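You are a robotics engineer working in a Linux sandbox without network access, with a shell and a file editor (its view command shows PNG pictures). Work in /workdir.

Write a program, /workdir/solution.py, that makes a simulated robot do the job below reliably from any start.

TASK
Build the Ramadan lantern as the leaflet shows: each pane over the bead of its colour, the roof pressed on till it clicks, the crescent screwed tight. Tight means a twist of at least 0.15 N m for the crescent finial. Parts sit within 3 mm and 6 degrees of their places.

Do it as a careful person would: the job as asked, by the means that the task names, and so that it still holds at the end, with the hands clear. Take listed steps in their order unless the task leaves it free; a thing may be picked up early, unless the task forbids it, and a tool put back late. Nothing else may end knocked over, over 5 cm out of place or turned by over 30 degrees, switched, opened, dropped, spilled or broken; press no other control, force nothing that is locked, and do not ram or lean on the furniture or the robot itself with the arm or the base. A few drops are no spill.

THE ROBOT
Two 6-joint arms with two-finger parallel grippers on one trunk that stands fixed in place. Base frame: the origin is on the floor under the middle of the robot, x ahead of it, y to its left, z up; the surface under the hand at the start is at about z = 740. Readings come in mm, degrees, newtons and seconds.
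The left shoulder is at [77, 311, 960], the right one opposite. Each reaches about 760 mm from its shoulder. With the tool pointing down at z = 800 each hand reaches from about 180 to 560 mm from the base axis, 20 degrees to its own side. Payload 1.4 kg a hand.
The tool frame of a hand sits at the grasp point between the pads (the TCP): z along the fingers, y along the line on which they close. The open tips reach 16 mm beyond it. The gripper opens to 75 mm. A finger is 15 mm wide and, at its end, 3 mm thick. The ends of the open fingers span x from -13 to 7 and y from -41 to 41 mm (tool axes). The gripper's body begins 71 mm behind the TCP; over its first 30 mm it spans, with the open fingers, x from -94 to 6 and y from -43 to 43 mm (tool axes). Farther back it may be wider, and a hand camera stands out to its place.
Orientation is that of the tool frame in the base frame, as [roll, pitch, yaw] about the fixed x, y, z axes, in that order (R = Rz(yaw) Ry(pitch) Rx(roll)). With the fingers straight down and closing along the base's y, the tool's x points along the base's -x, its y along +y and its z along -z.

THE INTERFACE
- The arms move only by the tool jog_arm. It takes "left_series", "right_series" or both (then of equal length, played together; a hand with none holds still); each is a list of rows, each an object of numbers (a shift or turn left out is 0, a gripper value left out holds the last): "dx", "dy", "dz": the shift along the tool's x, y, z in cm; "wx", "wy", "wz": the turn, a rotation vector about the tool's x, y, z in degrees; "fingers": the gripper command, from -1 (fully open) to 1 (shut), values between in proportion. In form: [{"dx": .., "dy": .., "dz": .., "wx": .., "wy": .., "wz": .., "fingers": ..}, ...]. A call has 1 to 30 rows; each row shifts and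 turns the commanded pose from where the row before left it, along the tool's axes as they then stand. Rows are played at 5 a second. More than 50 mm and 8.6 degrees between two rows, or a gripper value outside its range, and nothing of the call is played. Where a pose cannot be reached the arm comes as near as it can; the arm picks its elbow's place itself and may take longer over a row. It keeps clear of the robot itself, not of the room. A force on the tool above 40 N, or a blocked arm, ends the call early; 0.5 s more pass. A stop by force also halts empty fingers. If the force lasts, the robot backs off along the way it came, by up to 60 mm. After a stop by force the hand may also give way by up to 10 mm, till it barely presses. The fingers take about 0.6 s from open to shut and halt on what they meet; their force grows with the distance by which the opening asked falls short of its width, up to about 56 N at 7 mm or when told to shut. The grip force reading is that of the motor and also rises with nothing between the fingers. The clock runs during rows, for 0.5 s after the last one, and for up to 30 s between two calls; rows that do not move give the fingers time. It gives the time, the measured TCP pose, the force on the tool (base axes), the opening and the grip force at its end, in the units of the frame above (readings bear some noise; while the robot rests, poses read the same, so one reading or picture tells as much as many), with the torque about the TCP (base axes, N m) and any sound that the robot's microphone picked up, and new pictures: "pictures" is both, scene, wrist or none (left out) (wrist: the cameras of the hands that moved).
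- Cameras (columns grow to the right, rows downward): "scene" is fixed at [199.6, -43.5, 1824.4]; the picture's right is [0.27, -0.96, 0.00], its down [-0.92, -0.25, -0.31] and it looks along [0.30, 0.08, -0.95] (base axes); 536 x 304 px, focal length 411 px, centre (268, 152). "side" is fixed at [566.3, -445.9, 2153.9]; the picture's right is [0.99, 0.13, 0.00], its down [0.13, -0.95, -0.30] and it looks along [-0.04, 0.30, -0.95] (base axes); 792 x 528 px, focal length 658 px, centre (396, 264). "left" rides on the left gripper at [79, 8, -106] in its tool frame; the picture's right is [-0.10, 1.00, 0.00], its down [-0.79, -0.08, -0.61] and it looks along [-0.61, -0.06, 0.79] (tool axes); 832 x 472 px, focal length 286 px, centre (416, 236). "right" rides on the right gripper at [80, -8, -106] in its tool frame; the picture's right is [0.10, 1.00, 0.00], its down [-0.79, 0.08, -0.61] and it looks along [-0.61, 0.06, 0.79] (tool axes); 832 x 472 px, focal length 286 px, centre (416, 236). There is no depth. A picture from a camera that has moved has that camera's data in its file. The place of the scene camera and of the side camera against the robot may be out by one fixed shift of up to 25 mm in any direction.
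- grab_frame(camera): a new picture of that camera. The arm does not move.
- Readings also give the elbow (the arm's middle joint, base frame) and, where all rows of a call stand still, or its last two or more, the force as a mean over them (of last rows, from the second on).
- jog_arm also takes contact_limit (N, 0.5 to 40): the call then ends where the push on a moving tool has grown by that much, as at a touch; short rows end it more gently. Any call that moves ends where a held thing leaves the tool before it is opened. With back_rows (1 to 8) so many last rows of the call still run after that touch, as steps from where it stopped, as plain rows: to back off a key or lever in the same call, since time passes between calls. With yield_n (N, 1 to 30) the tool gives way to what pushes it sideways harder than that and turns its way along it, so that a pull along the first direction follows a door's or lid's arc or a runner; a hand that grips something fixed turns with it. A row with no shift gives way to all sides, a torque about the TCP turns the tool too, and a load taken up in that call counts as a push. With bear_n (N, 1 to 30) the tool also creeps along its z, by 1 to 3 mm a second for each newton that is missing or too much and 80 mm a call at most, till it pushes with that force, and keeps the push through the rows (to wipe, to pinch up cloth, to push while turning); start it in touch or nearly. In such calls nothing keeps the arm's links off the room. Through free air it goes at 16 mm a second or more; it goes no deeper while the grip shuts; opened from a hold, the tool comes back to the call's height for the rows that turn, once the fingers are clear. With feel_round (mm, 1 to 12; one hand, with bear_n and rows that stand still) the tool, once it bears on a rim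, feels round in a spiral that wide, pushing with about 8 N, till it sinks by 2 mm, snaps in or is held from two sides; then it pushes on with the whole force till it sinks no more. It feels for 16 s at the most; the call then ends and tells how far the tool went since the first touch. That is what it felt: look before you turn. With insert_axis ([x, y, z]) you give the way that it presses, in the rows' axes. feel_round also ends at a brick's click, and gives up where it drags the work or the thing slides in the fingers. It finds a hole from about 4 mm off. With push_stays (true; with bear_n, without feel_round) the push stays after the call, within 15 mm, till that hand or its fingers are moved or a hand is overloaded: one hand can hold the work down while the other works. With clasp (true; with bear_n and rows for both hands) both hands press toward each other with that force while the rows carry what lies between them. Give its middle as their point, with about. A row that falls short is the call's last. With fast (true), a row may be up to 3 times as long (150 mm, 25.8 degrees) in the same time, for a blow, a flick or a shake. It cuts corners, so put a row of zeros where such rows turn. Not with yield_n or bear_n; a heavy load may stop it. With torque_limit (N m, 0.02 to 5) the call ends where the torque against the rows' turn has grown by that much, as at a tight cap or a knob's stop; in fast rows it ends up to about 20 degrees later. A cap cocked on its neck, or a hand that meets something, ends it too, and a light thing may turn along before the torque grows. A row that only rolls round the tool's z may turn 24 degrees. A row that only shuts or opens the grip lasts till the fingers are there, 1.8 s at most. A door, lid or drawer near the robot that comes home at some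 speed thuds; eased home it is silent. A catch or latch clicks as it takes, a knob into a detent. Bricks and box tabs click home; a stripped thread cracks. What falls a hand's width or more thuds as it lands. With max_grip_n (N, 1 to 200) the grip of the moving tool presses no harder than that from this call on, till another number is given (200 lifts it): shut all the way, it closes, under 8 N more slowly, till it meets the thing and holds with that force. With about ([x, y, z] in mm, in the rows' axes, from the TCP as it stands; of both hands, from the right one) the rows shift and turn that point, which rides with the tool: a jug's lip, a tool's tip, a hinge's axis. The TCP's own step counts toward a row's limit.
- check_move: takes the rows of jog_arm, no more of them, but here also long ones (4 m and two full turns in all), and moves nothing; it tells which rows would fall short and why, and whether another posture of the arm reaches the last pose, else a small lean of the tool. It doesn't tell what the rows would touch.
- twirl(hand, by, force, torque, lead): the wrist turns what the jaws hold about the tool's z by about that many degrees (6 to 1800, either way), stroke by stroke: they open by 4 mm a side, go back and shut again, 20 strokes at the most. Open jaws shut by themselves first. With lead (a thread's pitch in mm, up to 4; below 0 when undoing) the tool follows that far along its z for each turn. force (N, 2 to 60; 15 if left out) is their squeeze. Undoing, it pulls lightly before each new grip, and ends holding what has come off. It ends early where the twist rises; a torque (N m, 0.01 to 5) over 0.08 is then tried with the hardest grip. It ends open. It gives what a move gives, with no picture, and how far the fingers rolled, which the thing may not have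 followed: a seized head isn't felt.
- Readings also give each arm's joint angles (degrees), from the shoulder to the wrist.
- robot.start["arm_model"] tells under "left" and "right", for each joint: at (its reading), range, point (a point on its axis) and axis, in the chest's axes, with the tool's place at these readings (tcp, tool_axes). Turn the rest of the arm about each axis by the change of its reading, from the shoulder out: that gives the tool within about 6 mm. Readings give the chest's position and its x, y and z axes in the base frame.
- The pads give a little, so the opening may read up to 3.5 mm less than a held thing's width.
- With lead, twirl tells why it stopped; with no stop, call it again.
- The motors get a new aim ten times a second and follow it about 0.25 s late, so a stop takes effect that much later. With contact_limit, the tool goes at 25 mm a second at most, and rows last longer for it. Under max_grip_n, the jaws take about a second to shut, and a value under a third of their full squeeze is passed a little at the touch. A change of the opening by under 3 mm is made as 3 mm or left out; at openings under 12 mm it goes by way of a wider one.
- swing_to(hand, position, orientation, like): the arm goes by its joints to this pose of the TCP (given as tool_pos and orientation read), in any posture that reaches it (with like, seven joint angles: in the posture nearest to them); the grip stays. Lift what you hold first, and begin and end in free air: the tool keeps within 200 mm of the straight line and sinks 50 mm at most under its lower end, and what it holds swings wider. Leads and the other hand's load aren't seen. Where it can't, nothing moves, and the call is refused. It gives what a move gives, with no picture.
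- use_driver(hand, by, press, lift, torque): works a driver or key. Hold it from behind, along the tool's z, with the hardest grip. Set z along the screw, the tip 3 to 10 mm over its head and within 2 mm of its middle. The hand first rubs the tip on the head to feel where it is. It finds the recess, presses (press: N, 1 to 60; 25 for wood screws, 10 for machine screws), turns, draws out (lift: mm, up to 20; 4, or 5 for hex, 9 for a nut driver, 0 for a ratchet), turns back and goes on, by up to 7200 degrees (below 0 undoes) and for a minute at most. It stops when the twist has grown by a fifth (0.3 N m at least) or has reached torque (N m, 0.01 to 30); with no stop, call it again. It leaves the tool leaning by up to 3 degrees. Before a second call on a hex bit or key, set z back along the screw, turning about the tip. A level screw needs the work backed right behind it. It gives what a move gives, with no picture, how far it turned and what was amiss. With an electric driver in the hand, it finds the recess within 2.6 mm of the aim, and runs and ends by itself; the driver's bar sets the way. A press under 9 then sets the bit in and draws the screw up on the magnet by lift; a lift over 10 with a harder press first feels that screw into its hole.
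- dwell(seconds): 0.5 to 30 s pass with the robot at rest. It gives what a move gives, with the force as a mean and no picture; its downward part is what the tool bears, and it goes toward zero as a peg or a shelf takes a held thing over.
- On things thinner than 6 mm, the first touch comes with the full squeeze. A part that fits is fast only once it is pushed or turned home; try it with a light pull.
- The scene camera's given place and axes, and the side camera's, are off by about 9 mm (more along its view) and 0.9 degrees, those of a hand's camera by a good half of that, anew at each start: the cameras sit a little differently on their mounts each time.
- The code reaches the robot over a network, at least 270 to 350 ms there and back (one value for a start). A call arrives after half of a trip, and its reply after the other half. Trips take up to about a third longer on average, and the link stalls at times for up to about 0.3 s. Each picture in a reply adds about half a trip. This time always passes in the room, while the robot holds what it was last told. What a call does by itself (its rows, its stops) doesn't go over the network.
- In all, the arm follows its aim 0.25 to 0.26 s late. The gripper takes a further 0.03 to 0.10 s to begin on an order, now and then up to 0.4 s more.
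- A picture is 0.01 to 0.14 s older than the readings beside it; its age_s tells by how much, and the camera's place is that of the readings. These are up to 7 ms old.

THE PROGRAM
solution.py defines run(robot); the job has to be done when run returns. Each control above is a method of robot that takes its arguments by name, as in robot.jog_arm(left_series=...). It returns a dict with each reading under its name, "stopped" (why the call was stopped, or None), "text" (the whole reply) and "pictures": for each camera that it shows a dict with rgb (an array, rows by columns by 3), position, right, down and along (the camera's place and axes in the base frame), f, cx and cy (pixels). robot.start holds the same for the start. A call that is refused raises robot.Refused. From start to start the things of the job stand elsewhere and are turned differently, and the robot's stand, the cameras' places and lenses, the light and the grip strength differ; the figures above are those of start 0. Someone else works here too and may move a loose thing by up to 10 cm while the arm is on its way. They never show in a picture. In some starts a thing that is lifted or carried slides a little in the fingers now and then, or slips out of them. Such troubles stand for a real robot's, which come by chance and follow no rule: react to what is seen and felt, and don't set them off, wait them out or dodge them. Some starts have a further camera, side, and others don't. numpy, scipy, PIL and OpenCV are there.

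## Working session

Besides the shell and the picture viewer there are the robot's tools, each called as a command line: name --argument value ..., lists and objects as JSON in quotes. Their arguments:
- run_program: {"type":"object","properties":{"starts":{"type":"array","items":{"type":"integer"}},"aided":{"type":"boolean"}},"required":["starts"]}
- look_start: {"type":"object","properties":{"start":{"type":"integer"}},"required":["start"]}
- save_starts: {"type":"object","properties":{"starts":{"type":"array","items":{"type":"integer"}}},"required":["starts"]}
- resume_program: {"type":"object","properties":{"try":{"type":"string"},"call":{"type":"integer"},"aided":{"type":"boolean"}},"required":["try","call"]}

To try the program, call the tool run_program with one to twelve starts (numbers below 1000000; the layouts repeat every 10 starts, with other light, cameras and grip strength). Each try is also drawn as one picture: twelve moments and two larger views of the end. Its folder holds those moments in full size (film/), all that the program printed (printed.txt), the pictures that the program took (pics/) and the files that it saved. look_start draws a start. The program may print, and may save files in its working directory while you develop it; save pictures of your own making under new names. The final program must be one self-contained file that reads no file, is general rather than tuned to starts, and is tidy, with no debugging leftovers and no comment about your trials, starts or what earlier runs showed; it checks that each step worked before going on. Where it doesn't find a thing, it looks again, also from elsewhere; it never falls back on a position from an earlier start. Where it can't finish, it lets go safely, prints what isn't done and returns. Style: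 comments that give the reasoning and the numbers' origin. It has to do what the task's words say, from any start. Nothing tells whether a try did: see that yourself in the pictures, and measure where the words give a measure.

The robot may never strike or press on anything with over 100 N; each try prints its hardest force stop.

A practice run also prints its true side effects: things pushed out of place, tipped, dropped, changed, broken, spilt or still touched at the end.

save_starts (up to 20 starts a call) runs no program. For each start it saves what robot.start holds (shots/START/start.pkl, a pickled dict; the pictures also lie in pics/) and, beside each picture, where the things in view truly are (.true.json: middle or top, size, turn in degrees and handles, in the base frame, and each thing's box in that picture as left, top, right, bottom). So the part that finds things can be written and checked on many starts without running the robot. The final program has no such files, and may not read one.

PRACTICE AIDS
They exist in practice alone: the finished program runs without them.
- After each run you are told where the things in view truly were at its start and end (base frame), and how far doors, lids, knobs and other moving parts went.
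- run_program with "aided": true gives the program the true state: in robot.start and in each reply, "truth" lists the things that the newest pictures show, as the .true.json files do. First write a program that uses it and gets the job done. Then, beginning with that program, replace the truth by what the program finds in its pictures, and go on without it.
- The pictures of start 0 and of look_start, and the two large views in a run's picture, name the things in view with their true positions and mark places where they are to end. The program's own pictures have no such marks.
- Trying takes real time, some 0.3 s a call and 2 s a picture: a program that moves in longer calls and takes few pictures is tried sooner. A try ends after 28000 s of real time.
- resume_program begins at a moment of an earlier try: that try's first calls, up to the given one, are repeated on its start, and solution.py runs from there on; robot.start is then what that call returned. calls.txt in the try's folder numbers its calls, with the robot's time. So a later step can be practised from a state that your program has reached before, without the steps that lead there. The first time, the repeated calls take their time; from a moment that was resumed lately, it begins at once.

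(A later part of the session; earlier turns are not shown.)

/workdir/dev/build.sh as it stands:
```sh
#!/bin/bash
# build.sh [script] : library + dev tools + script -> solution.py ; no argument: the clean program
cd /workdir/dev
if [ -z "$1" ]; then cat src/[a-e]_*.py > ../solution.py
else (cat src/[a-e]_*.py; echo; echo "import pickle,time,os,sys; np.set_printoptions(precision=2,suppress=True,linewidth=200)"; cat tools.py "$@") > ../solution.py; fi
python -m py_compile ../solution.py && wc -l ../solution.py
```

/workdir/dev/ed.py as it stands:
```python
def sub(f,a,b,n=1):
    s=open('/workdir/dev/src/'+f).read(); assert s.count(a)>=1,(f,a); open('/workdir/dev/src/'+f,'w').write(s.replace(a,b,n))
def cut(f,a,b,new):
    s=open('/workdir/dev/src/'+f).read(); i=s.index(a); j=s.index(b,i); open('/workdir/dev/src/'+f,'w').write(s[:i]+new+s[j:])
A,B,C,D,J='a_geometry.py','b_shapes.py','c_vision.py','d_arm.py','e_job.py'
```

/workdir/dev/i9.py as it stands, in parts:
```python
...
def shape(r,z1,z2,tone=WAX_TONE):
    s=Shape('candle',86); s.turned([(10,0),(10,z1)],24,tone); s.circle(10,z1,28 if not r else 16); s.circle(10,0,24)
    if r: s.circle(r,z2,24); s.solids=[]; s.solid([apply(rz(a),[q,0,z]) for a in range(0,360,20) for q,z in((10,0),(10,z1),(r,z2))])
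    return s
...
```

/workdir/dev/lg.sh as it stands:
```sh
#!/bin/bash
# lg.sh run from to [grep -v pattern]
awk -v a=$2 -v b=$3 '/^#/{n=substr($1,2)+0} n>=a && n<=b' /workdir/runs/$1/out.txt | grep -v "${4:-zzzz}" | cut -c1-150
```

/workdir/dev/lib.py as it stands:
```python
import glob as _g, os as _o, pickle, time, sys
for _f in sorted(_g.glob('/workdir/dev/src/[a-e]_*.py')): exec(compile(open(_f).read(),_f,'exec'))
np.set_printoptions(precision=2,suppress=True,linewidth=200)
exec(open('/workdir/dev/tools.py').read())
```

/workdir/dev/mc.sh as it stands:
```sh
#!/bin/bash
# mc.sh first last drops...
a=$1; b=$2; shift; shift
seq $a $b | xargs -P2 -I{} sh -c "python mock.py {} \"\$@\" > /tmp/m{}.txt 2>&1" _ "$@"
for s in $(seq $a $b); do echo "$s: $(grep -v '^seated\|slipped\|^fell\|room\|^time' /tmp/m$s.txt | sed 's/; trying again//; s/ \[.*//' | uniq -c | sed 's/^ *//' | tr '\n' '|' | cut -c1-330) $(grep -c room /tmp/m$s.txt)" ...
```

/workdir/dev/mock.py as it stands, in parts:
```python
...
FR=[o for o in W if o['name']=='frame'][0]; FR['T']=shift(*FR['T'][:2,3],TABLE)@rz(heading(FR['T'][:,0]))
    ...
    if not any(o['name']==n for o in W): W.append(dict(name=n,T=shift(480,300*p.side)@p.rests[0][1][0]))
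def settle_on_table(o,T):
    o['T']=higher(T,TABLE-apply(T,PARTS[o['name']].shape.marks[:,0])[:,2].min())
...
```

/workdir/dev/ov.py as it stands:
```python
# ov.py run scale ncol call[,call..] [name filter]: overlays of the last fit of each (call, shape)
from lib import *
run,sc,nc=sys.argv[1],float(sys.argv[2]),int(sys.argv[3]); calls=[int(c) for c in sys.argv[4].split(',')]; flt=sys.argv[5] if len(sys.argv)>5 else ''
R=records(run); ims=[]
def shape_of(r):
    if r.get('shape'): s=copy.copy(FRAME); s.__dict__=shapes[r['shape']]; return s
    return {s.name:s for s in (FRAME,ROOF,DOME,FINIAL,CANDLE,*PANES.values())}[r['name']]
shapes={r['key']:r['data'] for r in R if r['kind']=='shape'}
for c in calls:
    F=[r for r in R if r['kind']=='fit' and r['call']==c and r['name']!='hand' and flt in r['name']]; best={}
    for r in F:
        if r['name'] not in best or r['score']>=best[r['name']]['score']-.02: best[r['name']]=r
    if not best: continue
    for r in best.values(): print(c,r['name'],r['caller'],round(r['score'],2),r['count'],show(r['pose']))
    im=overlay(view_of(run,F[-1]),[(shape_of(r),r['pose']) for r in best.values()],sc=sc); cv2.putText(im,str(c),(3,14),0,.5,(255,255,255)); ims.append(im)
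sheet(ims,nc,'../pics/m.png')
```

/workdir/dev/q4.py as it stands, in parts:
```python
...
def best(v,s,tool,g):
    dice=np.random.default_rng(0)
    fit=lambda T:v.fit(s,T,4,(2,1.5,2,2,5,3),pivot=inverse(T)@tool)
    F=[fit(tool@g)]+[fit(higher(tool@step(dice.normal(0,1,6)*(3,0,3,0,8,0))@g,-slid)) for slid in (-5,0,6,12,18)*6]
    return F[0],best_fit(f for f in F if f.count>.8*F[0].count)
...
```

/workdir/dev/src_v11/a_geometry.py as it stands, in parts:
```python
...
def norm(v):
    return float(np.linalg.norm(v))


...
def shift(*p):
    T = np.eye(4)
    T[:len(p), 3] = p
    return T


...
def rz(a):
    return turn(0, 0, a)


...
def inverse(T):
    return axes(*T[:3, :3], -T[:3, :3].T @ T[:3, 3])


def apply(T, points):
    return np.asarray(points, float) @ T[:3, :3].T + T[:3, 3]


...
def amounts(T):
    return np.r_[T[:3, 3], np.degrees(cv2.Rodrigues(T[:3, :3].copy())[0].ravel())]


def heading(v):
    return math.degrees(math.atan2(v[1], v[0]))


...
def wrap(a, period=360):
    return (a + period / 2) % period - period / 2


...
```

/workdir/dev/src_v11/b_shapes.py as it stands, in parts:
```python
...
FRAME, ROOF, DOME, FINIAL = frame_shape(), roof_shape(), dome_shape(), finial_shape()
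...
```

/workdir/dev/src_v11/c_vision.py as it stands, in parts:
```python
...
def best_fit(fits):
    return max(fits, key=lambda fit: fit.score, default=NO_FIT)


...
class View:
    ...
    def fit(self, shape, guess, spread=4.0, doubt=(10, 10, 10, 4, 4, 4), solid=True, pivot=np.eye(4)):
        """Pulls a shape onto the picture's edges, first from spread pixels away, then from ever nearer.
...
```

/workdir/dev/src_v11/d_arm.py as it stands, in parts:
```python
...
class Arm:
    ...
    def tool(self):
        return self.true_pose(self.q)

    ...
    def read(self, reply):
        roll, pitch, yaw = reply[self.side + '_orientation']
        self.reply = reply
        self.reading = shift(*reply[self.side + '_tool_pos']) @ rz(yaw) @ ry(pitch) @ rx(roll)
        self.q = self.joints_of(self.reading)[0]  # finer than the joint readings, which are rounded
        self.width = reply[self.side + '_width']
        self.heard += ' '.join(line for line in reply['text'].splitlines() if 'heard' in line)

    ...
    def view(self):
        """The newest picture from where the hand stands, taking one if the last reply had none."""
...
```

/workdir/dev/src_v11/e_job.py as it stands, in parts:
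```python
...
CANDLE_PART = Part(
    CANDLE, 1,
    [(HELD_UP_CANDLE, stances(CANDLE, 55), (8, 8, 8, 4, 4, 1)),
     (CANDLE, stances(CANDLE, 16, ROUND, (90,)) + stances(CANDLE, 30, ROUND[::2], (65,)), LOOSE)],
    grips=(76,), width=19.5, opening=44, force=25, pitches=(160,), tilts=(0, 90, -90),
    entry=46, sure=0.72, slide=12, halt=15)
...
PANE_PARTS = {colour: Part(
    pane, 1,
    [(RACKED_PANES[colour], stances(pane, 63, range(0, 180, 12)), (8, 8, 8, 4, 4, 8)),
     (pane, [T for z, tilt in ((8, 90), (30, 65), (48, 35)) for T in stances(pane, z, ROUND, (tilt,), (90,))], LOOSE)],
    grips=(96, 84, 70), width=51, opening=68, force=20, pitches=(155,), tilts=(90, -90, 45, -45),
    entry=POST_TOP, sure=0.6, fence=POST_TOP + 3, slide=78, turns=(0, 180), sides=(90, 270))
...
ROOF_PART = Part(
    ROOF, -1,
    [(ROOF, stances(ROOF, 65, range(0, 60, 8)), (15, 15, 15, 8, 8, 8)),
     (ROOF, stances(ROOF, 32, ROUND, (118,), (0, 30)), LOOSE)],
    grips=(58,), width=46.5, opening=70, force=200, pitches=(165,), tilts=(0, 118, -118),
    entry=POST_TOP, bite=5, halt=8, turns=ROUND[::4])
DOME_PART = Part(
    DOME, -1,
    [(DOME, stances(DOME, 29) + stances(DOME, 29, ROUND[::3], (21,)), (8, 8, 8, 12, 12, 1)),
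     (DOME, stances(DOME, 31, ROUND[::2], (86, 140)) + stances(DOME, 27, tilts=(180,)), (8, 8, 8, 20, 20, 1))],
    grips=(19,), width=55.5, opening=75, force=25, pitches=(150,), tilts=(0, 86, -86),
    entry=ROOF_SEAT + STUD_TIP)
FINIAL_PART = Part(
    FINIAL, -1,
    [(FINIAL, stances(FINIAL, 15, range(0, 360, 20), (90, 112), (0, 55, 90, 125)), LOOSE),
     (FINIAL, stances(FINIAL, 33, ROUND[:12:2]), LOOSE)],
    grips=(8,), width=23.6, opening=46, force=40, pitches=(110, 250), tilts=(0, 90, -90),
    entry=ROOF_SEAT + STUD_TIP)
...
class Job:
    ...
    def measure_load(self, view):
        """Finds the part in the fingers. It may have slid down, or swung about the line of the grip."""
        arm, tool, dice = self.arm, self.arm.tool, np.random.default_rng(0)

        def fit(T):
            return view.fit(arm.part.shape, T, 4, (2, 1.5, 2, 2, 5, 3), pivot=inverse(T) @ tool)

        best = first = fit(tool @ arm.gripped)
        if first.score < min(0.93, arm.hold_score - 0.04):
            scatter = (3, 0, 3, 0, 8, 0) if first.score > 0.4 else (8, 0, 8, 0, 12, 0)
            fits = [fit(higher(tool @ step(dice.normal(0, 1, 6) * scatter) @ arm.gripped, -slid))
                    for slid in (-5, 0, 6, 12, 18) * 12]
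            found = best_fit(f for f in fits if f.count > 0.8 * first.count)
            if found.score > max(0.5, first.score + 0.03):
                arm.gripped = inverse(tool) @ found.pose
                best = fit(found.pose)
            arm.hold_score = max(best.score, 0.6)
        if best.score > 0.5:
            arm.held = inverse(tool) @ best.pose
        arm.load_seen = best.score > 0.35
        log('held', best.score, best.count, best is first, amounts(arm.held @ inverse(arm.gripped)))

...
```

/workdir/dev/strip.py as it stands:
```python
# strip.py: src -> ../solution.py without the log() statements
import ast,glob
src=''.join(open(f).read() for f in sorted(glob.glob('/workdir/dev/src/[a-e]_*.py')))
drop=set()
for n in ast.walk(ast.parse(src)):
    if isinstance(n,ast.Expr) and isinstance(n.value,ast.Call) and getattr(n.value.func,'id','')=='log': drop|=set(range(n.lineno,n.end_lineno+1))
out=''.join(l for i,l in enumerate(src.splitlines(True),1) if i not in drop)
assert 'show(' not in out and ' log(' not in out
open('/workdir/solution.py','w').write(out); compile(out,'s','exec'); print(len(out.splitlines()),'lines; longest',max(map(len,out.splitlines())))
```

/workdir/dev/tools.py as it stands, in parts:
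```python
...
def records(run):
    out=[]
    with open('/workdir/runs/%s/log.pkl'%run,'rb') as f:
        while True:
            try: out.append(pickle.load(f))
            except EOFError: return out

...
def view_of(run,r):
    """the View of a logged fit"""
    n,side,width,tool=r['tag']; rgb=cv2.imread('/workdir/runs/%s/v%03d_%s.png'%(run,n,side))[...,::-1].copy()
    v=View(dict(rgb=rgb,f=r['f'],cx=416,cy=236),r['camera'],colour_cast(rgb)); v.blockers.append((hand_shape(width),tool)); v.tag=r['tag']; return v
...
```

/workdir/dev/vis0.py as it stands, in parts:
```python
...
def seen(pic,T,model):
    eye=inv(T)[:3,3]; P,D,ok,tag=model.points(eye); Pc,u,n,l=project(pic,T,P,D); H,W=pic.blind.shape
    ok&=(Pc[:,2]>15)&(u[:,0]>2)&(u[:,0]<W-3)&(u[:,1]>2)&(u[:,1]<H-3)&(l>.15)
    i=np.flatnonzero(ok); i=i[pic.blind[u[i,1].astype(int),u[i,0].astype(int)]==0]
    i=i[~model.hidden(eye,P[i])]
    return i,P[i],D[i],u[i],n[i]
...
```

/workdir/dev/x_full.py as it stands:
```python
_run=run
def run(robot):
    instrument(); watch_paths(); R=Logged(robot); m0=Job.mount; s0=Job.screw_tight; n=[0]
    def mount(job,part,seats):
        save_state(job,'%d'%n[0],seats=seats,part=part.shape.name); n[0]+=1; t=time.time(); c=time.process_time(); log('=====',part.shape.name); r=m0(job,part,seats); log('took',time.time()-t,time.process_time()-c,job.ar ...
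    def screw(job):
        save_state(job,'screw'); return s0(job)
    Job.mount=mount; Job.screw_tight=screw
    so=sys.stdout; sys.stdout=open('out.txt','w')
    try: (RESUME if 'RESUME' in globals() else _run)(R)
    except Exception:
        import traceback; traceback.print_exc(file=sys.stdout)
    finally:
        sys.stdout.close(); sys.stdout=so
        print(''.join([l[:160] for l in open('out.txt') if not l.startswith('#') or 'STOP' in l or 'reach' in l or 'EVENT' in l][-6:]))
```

```bash
cd /workdir/dev; python ov.py 043_start330 3 4 50,51,71,72 candle; sed -n 60,175p src/c_vision.py
```

```text
50 candle fit 0.94 82 [305.3 23.7 790.9 | yaw -106.5 tilt 2.5]
51 candle fit 0.84 84 [307.2 32.8 794.0 | yaw -106.4 tilt 3.2]
71 candle fit 0.97 82 [311.4 29.8 792.0 | yaw 13.7 tilt 2.7]
72 candle fit 0.86 85 [301.7 26.7 794.8 | yaw 13.6 tilt 3.6]
                                (yellow > 0.85) & (red > -0.1) & (red < 0.37 * yellow),
                                (red > 0.57) & (red > 0.42 * yellow) & (red < 0.75 * yellow),
                                (abs(red - 0.08) < 0.15) & (abs(yellow - 0.25) < 0.35) & (g > 3.7)])

    def pixels(self, local):
        return local[..., :2] / local[..., 2:] * self.f + self.centre

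    def shows(self, points):
        """Which base-frame points are in the picture with nothing known in front of them."""
        local = apply(inverse(self.camera), points)
        u = self.pixels(local)
        shown = (local[:, 2] > 15) & (u > 2).all(1) & (u < np.array(self.rgb.shape[1::-1]) - 3).all(1)
        for shape, T in self.blockers:
            back = inverse(T)
            shown[shown] = ~shape.hides(apply(back, self.camera[:3, 3]), apply(back, points[shown]), 1.0)
        return shown

    def edges(self, shape, T, solid=True):
        """The visible edge points of a shape at pose T: own coordinates, pixels, pixel normals and tones."""
        seen = inverse(self.camera) @ T
        eye = inverse(seen)[:3, 3]
        marks = shape.edges(eye)
        marks = marks[self.shows(apply(T, marks[:, 0]))]
        if solid:
            marks = marks[~shape.hides(eye, marks[:, 0], -0.25)]
        return (marks[:, 0], *self.project(seen, marks), marks[:, 2])

    def project(self, seen, marks):
        u = self.pixels(apply(seen, marks[:, 0]))
        run = self.pixels(apply(seen, marks[:, 0] + 0.1 * marks[:, 1])) - u
        return u, np.c_[-run[:, 1], run[:, 0]] / (np.linalg.norm(run, axis=1)[:, None] + 1e-9)

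    def colours(self, shape, T):
        """For each spot of a shape that is in view: whether the picture has its colour there."""
        spots = shape.spots[self.shows(apply(T, shape.spots[:, :3]))]
        seen = inverse(self.camera) @ T
        spots = spots[~shape.hides(inverse(seen)[:3, 3], spots[:, :3], -0.25)]
        column, row = np.rint(self.pixels(apply(seen, spots[:, :3]))).astype(int).T
        return self.paints[spots[:, 3].astype(int), row, column]

    def share(self, shape, T):
        matches = self.colours(shape, T)
        return matches.sum() / max(len(matches), 4)

    def blank(self, shape, T):
        """Takes the colours of a known thing out of the picture, so that none of it passes for another thing."""
        local = apply(inverse(self.camera) @ T, shape.points())
        outline = self.pixels(local[local[:, 2] > 30]).astype(np.int32)
        if len(outline):
            covered = cv2.fillConvexPoly(np.zeros(self.rgb.shape[:2], np.uint8), cv2.convexHull(outline), 1)
            self.paints[:, cv2.dilate(covered, np.ones((5, 5))) > 0] = False
        self.blockers.append((shape, T))

    def clutter(self, spot, radius):
        """The share of a round patch that is hidden or differs in hue from the table, which fills most of the view."""
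        radii = np.r_[np.linspace(8, radius, 6), np.linspace(100, 260, 6)]
        points = np.array([apply(shift(*spot) @ rz(a), [r, 0, 0]) for r in radii for a in range(0, 360, 15)])
        shown = self.shows(points)
        inner = shown[:len(points) // 2]
        if inner.mean() < 0.5:
            return 1.0
        column, row = np.rint(self.pixels(apply(inverse(self.camera), points[shown]))).astype(int).T
        hues = self.tones[row, column, 1:]
        strange = np.linalg.norm(hues - np.median(hues, axis=0), axis=1) > 0.3
        return float(strange[:inner.sum()].mean() + 0.1 * (1 - inner.mean()))

    def peaks(self, u, normals, tones, reach):
        """The four strongest edges along each normal: offsets in pixels and strengths from 0 to 1."""
        offsets = np.arange(-reach - 1, reach + 1.01, 0.5)
        across = u[:, None] + offsets[:, None] * normals[:, None]
        profile = 0
        for along in (-1.5, 0, 1.5):
            at = (across + along * normals[:, None, ::-1] * [1, -1]).astype(np.float32)
            profile = profile + cv2.remap(self.tones, at, None, cv2.INTER_CUBIC, borderMode=cv2.BORDER_REPLICATE) / 3
        change = profile[:, 2:] - profile[:, :-2]
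        slope = np.where(tones.any(1)[:, None], np.einsum('nkj,nj->nk', change, tones), np.linalg.norm(change, axis=2))
        before, here, after = slope[:, :-2], slope[:, 1:-1], slope[:, 2:]
        tops = np.where((here > before) & (here >= after) & (here > 0), here, 0)
        best = np.argsort(-tops, 1)[:, :4]
        tops, before, here, after = (np.take_along_axis(v, best, 1) for v in (tops, before, here, after))
        between = 0.25 * (before - after) / np.minimum(before - 2 * here + after, -1e-6)
        return offsets[2:-2][best] + between, tops ** 2 / (tops ** 2 + 0.07 ** 2)  # grain stays under 0.07

    def fit(self, shape, guess, spread=4.0, doubt=(10, 10, 10, 4, 4, 4), solid=True, pivot=np.eye(4)):
        """Pulls a shape onto the picture's edges, first from spread pixels away, then from ever nearer.

        doubt is how far the guess may be out, as a step in the axes of a pivot that is fixed to the thing.
        """
        scaled = np.array([amounts(inverse(pivot) @ step(x / 10) @ pivot) * 10 / doubt for x in np.eye(6)])
        T, prior = guess, scaled @ scaled.T
        for sigma in np.geomspace(spread, 0.9, 2 + int(2.2 * math.log(spread))):
            points, u, normals, tones = self.edges(shape, T, solid)
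            if len(points) < 12:
                return NO_FIT
            offsets, strengths = self.peaks(u, normals, tones, max(3, round(2.5 * sigma)))
            for _ in range(4):
                seen = inverse(self.camera) @ T
                local = apply(seen, points)
                gaps = offsets - ((self.pixels(local) - u) * normals).sum(1)[:, None]
                pull = strengths * np.exp(-0.5 * (gaps / sigma) ** 2)
                total = pull.sum(1)
                error, weight = (pull * gaps).sum(1) / (total + 1e-9), total / (total + 0.2)
                rate = np.c_[normals, -(normals * local[:, :2]).sum(1) / local[:, 2]]
                rate = rate * (self.f / local[:, 2:]) @ seen[:3, :3]
                # Neighbouring points err together, so each counts for a quarter.
                jacobian = np.c_[rate, np.radians(np.cross(points, rate))] / (2 * sigma)
                info = jacobian.T @ (jacobian * weight[:, None])
                drive = jacobian.T @ (weight * error) / (2 * sigma) - prior @ amounts(inverse(guess) @ T)
                T = T @ step(np.linalg.solve(info + prior, drive))
        score = np.minimum(pull.max(1) / 0.8, 1).mean() / (1 - shape.fading * self.blur)
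        return Fit(T, float(score), len(points), info)

    def refit(self, shape, guess, doubt, good, tries):
        """Fits from the guess and, unless that is good, from poses scattered within the doubt about its middle."""
        best, dice = self.fit(shape, guess, 4, doubt), np.random.default_rng(0)
        for _ in range(tries):
```

View /workdir/pics/m.png

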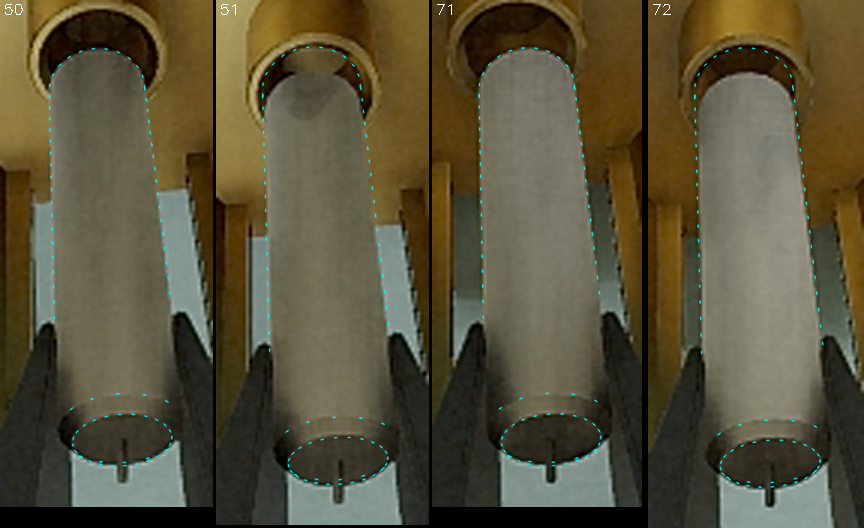

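```bash
cd /workdir/dev; cat > s2.py <<'EOF'
from lib import *
PARTS={p.shape.name:p for p in (CANDLE_PART,ROOF_PART,DOME_PART,FINIAL_PART,*PANE_PARTS.values())}
tot={}
for run in sys.argv[1:]:
    R=[r for r in records(run) if r['kind']=='fit' and r['caller']=='fit' and r['tag']]
    groups={}
    for r in R: groups.setdefault(r['tag'][0],[]).append(r)
    last=None
    for n,g in groups.items():
        r=g[0]; tool=r['tag'][3]; best=g[-1] if len(g)>1 and g[-1]['score']>r['score']+.02 and len(g)>58 else r; shape=PARTS[r['name']].shape
        if last is not None and last[0]==r['name'] and n-last[2]<16:
            v=view_of(run,r); T=tool@last[1]; f=v.fit(shape,T,1.5,(2,1.5,2,2,5,3),pivot=inverse(T)@tool)
            t=tot.setdefault(r['name'].split()[-1],[0,0,0]); t[0]+=1
            if f.pose is not None and f.score>r['score']+0.01:
                d=amounts(inverse(r['pose'])@f.pose); t[1]+=1
                if norm(d[:3])>1.5: t[2]+=1; print(run,n,r['name'],'wide %.2f narrow %.2f'%(r['score'],f.score),d,len(g))
                last=(r['name'],inverse(tool)@f.pose,n); continue
        last=(r['name'],inverse(tool)@best['pose'],n)
print(tot)
EOF
time python s2.py $(cd /workdir/runs; ls -d 043_*)
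```

```text
043_start330 47 candle wide 0.88 narrow 0.94 [ 3.99  0.05 -0.2   0.06 -2.34 -0.02] 62
043_start330 49 candle wide 0.88 narrow 0.94 [ 4.49 -0.08 -0.15 -0.07 -2.67  0.02] 1
043_start330 51 candle wide 0.84 narrow 0.94 [ 5.72 -0.07 -0.11 -0.03 -3.41  0.01] 1
043_start330 53 candle wide 0.82 narrow 0.95 [ 6.06 -0.27 -0.26 -0.23 -3.49  0.07] 62
043_start330 55 candle wide 0.85 narrow 0.95 [ 5.54 -0.04 -0.19 -0.03 -3.24  0.01] 1
043_start330 57 candle wide 0.87 narrow 0.95 [ 4.28 -0.04 -0.18 -0.02 -2.49  0.01] 1
043_start330 59 candle wide 0.87 narrow 0.95 [ 5.42  0.01 -0.24  0.02 -3.11 -0.01] 1
043_start330 61 candle wide 0.84 narrow 0.95 [ 5.56 -0.05 -0.09 -0.06 -3.39  0.01] 1
043_start330 63 candle wide 0.86 narrow 0.94 [ 4.99 -0.04 -0.15 -0.02 -2.93  0.01] 1
043_start330 65 candle wide 0.87 narrow 0.95 [ 5.42  0.05 -0.23  0.08 -3.12 -0.02] 1
043_start330 70 candle wide 0.90 narrow 0.98 [ 5.56  0.06 -0.09  0.04 -3.33 -0.01] 1
043_start330 72 candle wide 0.86 narrow 0.98 [ 5.93  0.01 -0.14  0.01 -3.51 -0.01] 1
043_start331 42 candle wide 0.89 narrow 0.91 [ 3.62  0.37 -0.15  0.17 -2.11  0.08] 1
043_start332 41 candle wide 0.86 narrow 0.93 [ 3.35 -0.09 -0.08 -0.05 -2.09  0.03] 62
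043_start332 42 candle wide 0.87 narrow 0.93 [ 4.18 -0.33 -0.17 -0.23 -2.49  0.09] 1
043_start332 55 candle wide 0.85 narrow 0.94 [ 4.19 -0.22 -0.08 -0.17 -2.59  0.08] 1
043_start332 231 blue pane wide 0.73 narrow 0.75 [-0.26 -1.71  0.45 -1.23  0.23 -0.8 ] 1
043_start333 47 candle wide 0.85 narrow 0.89 [ 3.73 -0.79 -0.43 -0.38 -1.92  0.03] 1
043_start333 49 candle wide 0.82 narrow 0.89 [ 4.95 -0.92 -0.33 -0.43 -2.82 -0.01] 62
043_start334 43 candle wide 0.90 narrow 0.96 [ 5.05 -0.36  0.01 -0.19 -3.13  0.07] 62
043_start334 45 candle wide 0.91 narrow 0.94 [ 6.06 -0.52 -0.07 -0.34 -3.64  0.12] 1
043_start334 46 candle wide 0.84 narrow 0.93 [ 4.65 -0.2  -0.02 -0.03 -2.9   0.02] 62
043_start334 53 candle wide 0.91 narrow 0.94 [ 4.38 -0.3  -0.02 -0.18 -2.74  0.07] 1
043_start334 54 candle wide 0.86 narrow 0.93 [ 4.08 -0.34  0.02 -0.21 -2.59  0.09] 1
043_start334 62 candle wide 0.92 narrow 0.96 [ 6.05 -0.17 -0.14  0.01 -3.55  0.01] 1
043_start336 47 candle wide 0.84 narrow 0.91 [ 5.67 -0.22 -0.85 -0.07 -2.63  0.02] 62
043_start336 49 candle wide 0.89 narrow 0.91 [ 3.   -0.1  -0.14 -0.03 -1.77  0.  ] 1
043_start338 40 candle wide 0.83 narrow 0.93 [ 6.33 -1.98 -0.44 -1.07 -3.54  0.03] 1
043_start338 41 candle wide 0.84 narrow 0.92 [ 3.49 -1.23 -0.67 -0.6  -1.61  0.06] 1
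043_start338 51 candle wide 0.82 narrow 0.92 [ 6.52 -2.19 -0.49 -1.24 -3.58  0.08] 1
043_start338 53 candle wide 0.80 narrow 0.92 [ 6.75 -2.4  -0.31 -1.41 -3.9   0.12] 62
043_start339 39 candle wide 0.86 narrow 0.88 [ 6.28 -0.88 -0.48 -0.49 -3.52  0.09] 1
043_start339 40 candle wide 0.81 narrow 0.89 [ 6.6  -0.77 -0.78 -0.31 -3.32  0.03] 62
043_start339 41 candle wide 0.83 narrow 0.89 [ 5.49 -0.56  0.28 -0.34 -3.77  0.05] 62
043_start339 43 candle wide 0.83 narrow 0.90 [ 6.16 -0.71 -0.16 -0.38 -3.68  0.02] 1
043_start339 45 candle wide 0.83 narrow 0.91 [ 5.84 -0.63  0.1  -0.35 -3.77  0.01] 1
043_start344 42 candle wide 0.89 narrow 0.93 [ 4.4   0.69 -0.14  0.42 -2.67  0.01] 1
043_start344 44 candle wide 0.84 narrow 0.91 [ 3.71  0.57 -0.04  0.34 -2.33  0.02] 1
043_start347 41 candle wide 0.88 narrow 0.95 [ 6.25 -2.33 -0.68 -1.22 -3.24  0.1 ] 62
043_start347 359 finial wide 0.65 narrow 0.68 [ 0.06  0.46  1.49 -2.3   0.35 -0.16] 1
043_start347 371 finial wide 0.67 narrow 0.69 [ 0.11  1.84 -0.39  4.41 -0.49  0.83] 1
043_start347 382 finial wide 0.63 narrow 0.69 [ 0.22  0.21  2.38 -4.65  0.32  0.  ] 62
{'candle': [90, 41, 38], 'pane': [147, 9, 1], 'roof': [58, 0, 0], 'dome': [24, 3, 0], 'finial': [116, 24, 3]}
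real	0m17.047s
user	0m16.567s
sys	0m0.608s
```

```bash
cd /workdir/dev; ./lg.sh 043_start347 340 400 "errors\|follow"; python ov.py 043_start347 4 4 358,359,371,382 finial
```

```text
#341 short 1.61 True
#342 grip 24.0 [ 0.57 -1.1   3.67]
#343 turn 3.63 0
#345 held 0.68 81 True [ 1.12  0.27  0.79 -0.2   3.7  -1.01]
#345 aside 125.93 [-28.23 -28.33   3.  ]
#346 held 0.67 84 True [ 1.48  0.28  0.44 -0.29  4.35 -1.22]
#346 lantern 0.92 127 [313.1 6.2 741.5 | yaw -19.9 tilt 0.9]
#346 aside 35.93 [13.62 37.61  3.  ]
#347 held 0.66 85 True [ 1.14  0.28  0.84 -0.35  3.69 -0.84]
#347 lantern 0.97 66 [315.3 4.1 741.7 | yaw -20.6 tilt 1.0]
#348 held 0.69 81 True [ 1.35  0.21  0.27 -0.22  3.67 -1.05]
#348 enter 19.89 [-0.1   0.62 27.89 -0.13  0.43  0.03]
#349 held 0.66 81 True [ 0.93  0.25  0.56 -0.23  2.53 -0.88]
#349 enter 5.84 [-0.33 -2.93 13.84  1.06 -0.13 -0.19]
#358 sunk [ 0.49 -0.14 -1.07]
#359 held 0.65 81 True [ 0.7   0.29  0.58 -0.16  1.79 -0.91]
#359 enter -0.94 [-0.15  1.68  7.06  0.86  1.73  0.66]
#360 held 0.69 81 True [ 1.28  0.14  0.21 -0.23  3.5  -0.92]
#360 enter 4.45 [ 0.73  0.43 12.45 -1.4   0.01 -0.03]
#368 sunk [-0.06  0.14 -3.02]
#369 held 0.67 82 True [ 0.14 -0.03 -0.23  0.68 -2.42  0.31]
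#369 enter -4.42 [0.25 1.72 3.58 2.59 1.45 0.88]
#371 held 0.67 81 True [ 0.63  0.65  0.77 -0.2   1.83 -1.06]
#371 enter 5.47 [ 0.73 -0.11 13.47 -3.55  1.25 -0.45]
#372 held 0.7 81 True [ 1.4   0.12  0.02 -0.34  3.48 -0.8 ]
#372 enter 5.7 [ 1.8  -0.28 13.7  -1.74 -0.02 -0.16]
#381 sunk [-0.28  0.2   1.16]
#382 held 0.7 85 False [ 0.11  0.07 -0.01  0.22  0.37 -0.15]
#382 enter 2.51 [-0.7  -1.66 10.51 -2.54  0.79  0.37]
#383 held 0.67 86 True [ 0.05  0.23  0.02  0.08  0.   -0.21]
#383 enter 6.0 [ 0.65 -0.35 14.    0.09  0.24 -0.08]
#392 sunk [ 0.96  0.65 -3.58]
#393 held 0.7 84 True [-0.04  0.12 -0.02  0.22 -0.14 -0.19]
#393 enter -2.93 [-0.38  1.71  5.07 -0.51  2.47  0.24]
#396 down 4.41 [-0.46 -0.52  4.41 -0.43  2.85 -0.39]
#400 lantern 0.89 137 [313.5 5.0 738.2 | yaw -21.4 tilt 0.9]
#400 inspect 0.79 108 (0.59, array([ 0.39,  0.19,  1.27, -0.52,  0.49, -1.33]))
#400 took 292.75 12.75 765.4
#400 STATE screw
359 finial fit 0.65 81 [311.4 1.8 971.1 | yaw 70.1 tilt 1.9]
371 finial fit 0.67 81 [315.0 1.1 978.4 | yaw 68.9 tilt 3.8]
382 finial fit 0.7 85 [315.4 -0.6 975.2 | yaw 69.7 tilt 2.7]
```

View /workdir/pics/m.png

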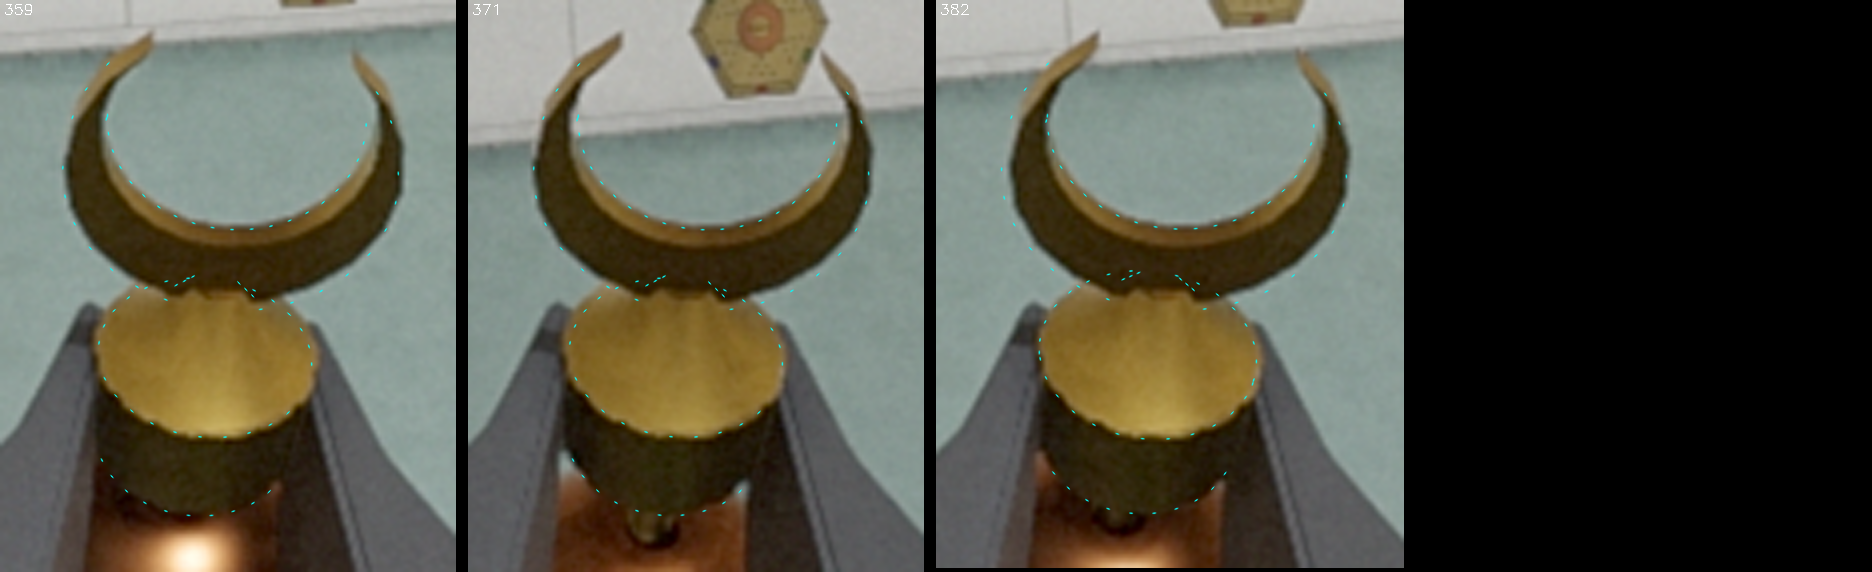

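```bash
cd /workdir/dev; cat > ed16.py <<'EOF'
from ed import *
sub(J,"""        def fit(T):
            return view.fit(arm.part.shape, T, 4, (2, 1.5, 2, 2, 5, 3), pivot=inverse(T) @ tool)

        best = first = fit(tool @ arm.gripped)
""","""        def fit(T, spread=4):
            return view.fit(arm.part.shape, T, spread, (2, 1.5, 2, 2, 5, 3), pivot=inverse(T) @ tool)

        # A strong edge behind the part can draw a wide fit away, so a narrow one is tried from where it was last seen.
        best = first = best_fit([fit(tool @ arm.gripped), fit(tool @ arm.held, 1.5)])
""")
sub(J,"""                best = fit(found.pose)
""","""                best = best_fit([found, fit(found.pose)])
""")
EOF
python ed16.py; grep -n "def best_fit" -A4 src/*.py; ./lg.sh 043_start330 360 530 "errors\|follow\|held"
```

```text
src/c_vision.py:12:def best_fit(fits):
src/c_vision.py-13-    return max(fits, key=lambda fit: fit.score, default=NO_FIT)
src/c_vision.py-14-
src/c_vision.py-15-
src/c_vision.py-16-def colour_cast(rgb):
#360 lantern 0.91 222 [322.9 27.9 741.6 | yaw -16.3 tilt 0.3]
#360 inspect 0.86 80 (0.6, array([ 0.2 , -0.16, -0.37,  0.01,  0.32,  0.  ]))
#360 took 117.42 5.83 706.1
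#360 STATE 9
#360 ===== finial
#361 spot finial 0.91 103 [418.8 -431.5 751.3 | yaw 22.2 tilt 104.3]
#362 spot finial 0.94 112 [415.3 -430.2 751.3 | yaw 22.7 tilt 105.1]
#362 plan 60.77 90.0 [-0.13  5.63  8.  ] [-22.67  11.83   5.23  -0.77  26.57  45.2 ]
#364 spot finial 0.93 114 [413.6 -426.1 753.7 | yaw 23.2 tilt 106.2]
#364 plan 60.76 90.0 [-0.32  5.35  8.  ] [ 8.71 -3.06  2.23  0.49  1.7   0.32]
#365 spot finial 0.92 112 [413.5 -425.6 753.9 | yaw 22.8 tilt 106.8]
#365 plan 60.82 90.0 [-0.16  5.33  8.  ] [ 0.01  0.67  0.   -0.06  0.58 -0.37]
#384 short 9.94 True
#385 grip 23.9 [ 2.01 -3.3  12.16]
#386 turn 17.5 0
#389 aside 49.93 [ -9.77 -38.79   3.  ]
#390 lantern 0.94 68 [323.4 24.5 741.5 | yaw -16.3 tilt 0.9]
#390 aside 65.96 [ 42.53 -49.15   3.  ]
#391 lantern 0.83 106 [323.2 26.3 739.9 | yaw -16.3 tilt 0.3]
#392 enter 15.9 [-2.46  1.62 23.9   0.67 -0.63 -0.04]
#394 enter 3.2 [-0.59  0.35 11.2   0.57 -0.89 -0.1 ]
#399 sunk [-0.35 -0.08 -2.86]
#400 enter -2.17 [-0.6   0.02  5.83 -0.01 -1.22 -0.28]
#401 enter 3.74 [ 2.69  0.37 11.74  0.42 -0.32 -0.06]
#408 sunk [ 0.08 -0.85 -2.27]
#409 enter -1.69 [ 0.09 -0.43  6.31 -0.02 -0.06  0.25]
#410 enter 3.38 [ 1.45 -0.08 11.38  0.72 -0.7  -0.55]
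#417 sunk [-2.2  -1.18 -1.8 ]
#418 enter -1.39 [-1.75 -4.24  6.61 -0.16  0.5  -0.63]
#419 enter 1.76 [ 3.39  1.39  9.76  0.37 -0.49  0.06]
#429 sunk [ 0.45 -0.54 -4.93]
#430 enter -3.8 [-0.92  2.08  4.2  -0.55 -1.45  1.2 ]
#431 enter 2.89 [ 1.91  0.97 10.89  0.86 -0.61 -0.39]
#441 sunk [-1.02  0.03 -2.15]
#442 enter -0.89 [ 0.84 -1.76  7.11  0.11 -0.08 -0.83]
#443 enter 3.75 [ 0.06 -1.98 11.75  0.67 -0.14 -0.14]
#451 sunk [ 1.07 -0.65 -2.9 ]
#452 enter -2.41 [-1.32  0.12  5.59  0.56 -0.84  0.95]
#453 enter 5.15 [-0.14 -3.18 13.15  0.24 -0.2  -0.08]
#459 sunk [-2.74  0.31 -1.42]
#460 enter -0.91 [-0.98 -4.23  7.09  0.34 -0.96 -0.53]
#461 enter 5.83 [-1.29  2.84 13.83  0.47 -0.14 -0.28]
#471 sunk [-0.37 -0.19 -3.51]
#472 enter -3.11 [-1.1   2.73  4.89  0.2  -0.28  0.22]
#473 enter -0.17 [-1.17  2.18  7.83  0.49 -1.14 -0.09]
#474 enter 6.27 [-0.42  0.66 14.27  0.43  0.38 -0.04]
#485 sunk [ 0.06 -0.2  -1.86]
#486 enter -1.36 [-0.21 -1.14  6.64  0.6  -0.66 -0.23]
finial: it would not go in; trying again
#489 turn 17.39 0
#490 aside 41.93 [ -9.37 -38.89   3.  ]
#491 lantern 0.94 69 [322.9 24.6 741.4 | yaw -17.0 tilt 0.8]
#491 aside 44.93 [ 26.48 -29.98   3.  ]
#492 lantern 0.9 75 [324.1 24.7 740.7 | yaw -17.0 tilt 1.0]
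#493 enter 19.03 [-1.5   1.03 27.03  0.04 -0.67 -0.47]
#494 enter 6.8 [-0.01 -1.17 14.8  -0.42  0.39  0.62]
#505 sunk [-0.75 -0.72 -2.2 ]
#506 enter -1.48 [-0.48 -0.96  6.52 -1.09 -0.5   1.11]
#507 enter 4.85 [-0.47  0.52 12.85  0.24  0.2  -0.05]
#512 sunk [ 0.24  0.32 -8.85]
#513 enter -7.78 [-0.51  0.35  0.22 -0.45  0.19 -0.46]
#513 down 0.23 [-0.51  0.35  0.22 -0.45  0.19 -0.46]
#517 lantern 0.92 157 [323.4 30.6 739.9 | yaw -16.2 tilt 0.6]
#517 inspect 0.87 108 (0.82, array([ -0.28,  -0.31,   0.7 ,  -0.48,  -0.3 , 168.54]))
#517 took 575.96 13.6 942.0
#517 STATE screw
#519 lantern 0.94 628 [307.9 27.9 740.9 | yaw -16.5 tilt 0.1]
#520 lantern 0.95 194 [309.3 27.7 740.5 | yaw -16.0 tilt 0.1]
#520 inspect 0.93 108 (0.78, array([ 0.73,  0.54,  5.97, -0.07,  0.32,  3.56]))
#527 stroke False 23.4 [0.12, -0.08, 0.06] [-1.6, 0.2, 0.0] [-0.04  0.74 -2.85]
```

```bash
cd /workdir/dev; python - <<'EOF'
s=open('mock.py').read()
a="def settle_on_table(o,T):"
b='''if seed>=100:
    U=rng.uniform; y0=U(-115,95); get=lambda n:[o for o in W if o['name']==n]
    def put(o,x,y,a): m=apply(o['T'],(FRAME if o is FR else PARTS[o['name']].shape).middle); o['T']=shift(x,y)@rz(a)@shift(*-m[:2])@o['T']
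    put(FR,U(400,590),-55+y0+U(-50,50),U(0,360))
    ps=[o for o in W if 'pane' in o['name']]; c=np.mean([o['T'][:3,3] for o in ps],0)*[1,1,0]; M=shift(U(495,580),285+y0+U(-25,25))@rz(-87+U(-14,14)-wrap(heading(ps[0]['T'][:,0])+90,180)+90)@shift(*-c)
    for o in ps+get('candle'): o['T']=M@o['T']
    bx,by=U(475,545),-350+y0+U(-30,30)
    while True:
        P=np.array([(bx+U(-110,40),by+U(20,90)),(bx+U(-110,80),by+U(-160,-60)),(bx+U(-130,100),by+U(-160,50))])
        if min(norm(P[0]-P[1]),norm(P[0]-P[2]))>110 and norm(P[1]-P[2])>70 and norm(P-FR['T'][:2,3],) and min(norm(p-FR['T'][:2,3]) for p in P)>150: break
    for n,p in zip(('roof','dome','finial'),P): put(get(n)[0],*p,U(0,360))
    print('time layout',FR['T'][:2,3].round(),M@np.r_[c,1],P.round().tolist())
'''
if 'seed>=100' not in s: open('mock.py','w').write(s.replace(a,b+a,1))
EOF
time ./mc.sh 100 123
```

```text
100: 1 The lantern is built.| 0
101: 1 laid finial|1 The lantern is built.| 0
102: 1 The lantern is built.| 0
103: 1 The lantern is built.| 0
104: 1 The lantern is built.| 0
105: 1 The lantern is built.| 0
106: 1 The lantern is built.| 0
107: 1 The lantern is built.| 0
108: 1 The lantern is built.| 0
109: 1 The lantern is built.| 0
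110: 1 The lantern is built.| 0
111: 1 laid finial|1 The lantern is built.| 0
112: 1 The lantern is built.| 0
113: 1 The lantern is built.| 0
114: 1 The lantern is built.| 0
115: 1 The lantern is built.| 0
116: 1 The lantern is built.| 0
117: 1 The lantern is built.| 0
118: 1 The lantern is built.| 0
119: 1 laid finial|1 The lantern is built.| 0
120: 1 laid finial|1 The lantern is built.| 0
121: 1 laid finial|1 The lantern is built.| 0
122: 1 The lantern is built.| 0
123: 1 The lantern is built.| 0
real	2m27.220s
user	4m47.376s
sys	0m2.100s
```

```bash
cd /workdir/dev; cat x_drop.py; cat x_d1.py
```

```text
# dev: the program lets parts fall on purpose, to practise getting them back
def inject(job_cls,robot):
    rng=np.random.default_rng(int(abs(robot.start['left_tool_pos'][0]*1000+robot.start['right_ft_force'][0]*100+robot.start['pictures']['left']['rgb'].sum()))%2**31)
    todo=dict(DROPS); h0=job_cls.hover; m1=job_cls.mount
    def hover(job,part,seat):
        n=part.shape.name
        if todo.get(n,0)>0:
            todo[n]-=1; arm=job.arm; mode=rng.choice(MODES)
            if mode>0:
                over=higher(job.frame@seat,part.entry-seat[2,3]+HOVER)@inverse(arm.held)
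                a=job.raised(arm.tool,TABLE+max(130,job.top)+18); 
                if mode==1: arm.go(a)
                else:
                    f=rng.uniform(.15,.62); b=job.raised(shift(*(f*(over-a)[:2,3]))@a,TABLE+max(130,job.top)+18); arm.go(a,b)
            log('DROP',n,mode,show(arm.tool)); arm.hold(width=part.opening); arm.robot.dwell(seconds=2); arm.width=0; arm.part=None; job.last_place=arm.tool[:2,3]
            raise Failed('dropped on purpose')
        return h0(job,part,seat)
    def mount(job,part,seats):
        try: return m1(job,part,seats)
        except Lost as e:
            log('LOST',part.shape.name,e); job.clear_away(); 
            if part in (ROOF_PART,DOME_PART,FINIAL_PART): raise
            seats.pop(0)
    job_cls.hover=hover; job_cls.mount=mount
_run2=_run
def _run(R):
    inject(Job,R); _run2(R)
_S=int(os.getcwd().split('start')[-1]) if 'start' in os.getcwd() else 0
_k=_S%1000; MODES=[0,1,2,2]
if _S<1000: DROPS={}
elif _S<2000: DROPS={'candle':1,'red pane':1,'green pane':1,'blue pane':1,'roof':1,'dome':1,'finial':1}
elif _S<3000: DROPS={('red pane','green pane','blue pane')[_k%3]:1,('candle','roof','dome','finial')[_k%4]:1}
elif _S<4000: DROPS={'red pane':1,'green pane':1,'blue pane':1}
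elif _S<5000: DROPS={'candle':1,'roof':1,'dome':1,'finial':1}
if DROPS: Job.screw_tight=lambda job: None
```

```bash
cd /workdir/dev; ./build.sh x_full.py x_drop.py x_d1.py; rm -rf src_v12; cp -r src src_v12; python strip.py >/dev/null; cp ../solution.py clean_v12.py; python unused.py; ./build.sh x_full.py x_drop.py x_d1.py
```

```text
2252 ../solution.py
2252 ../solution.py
```

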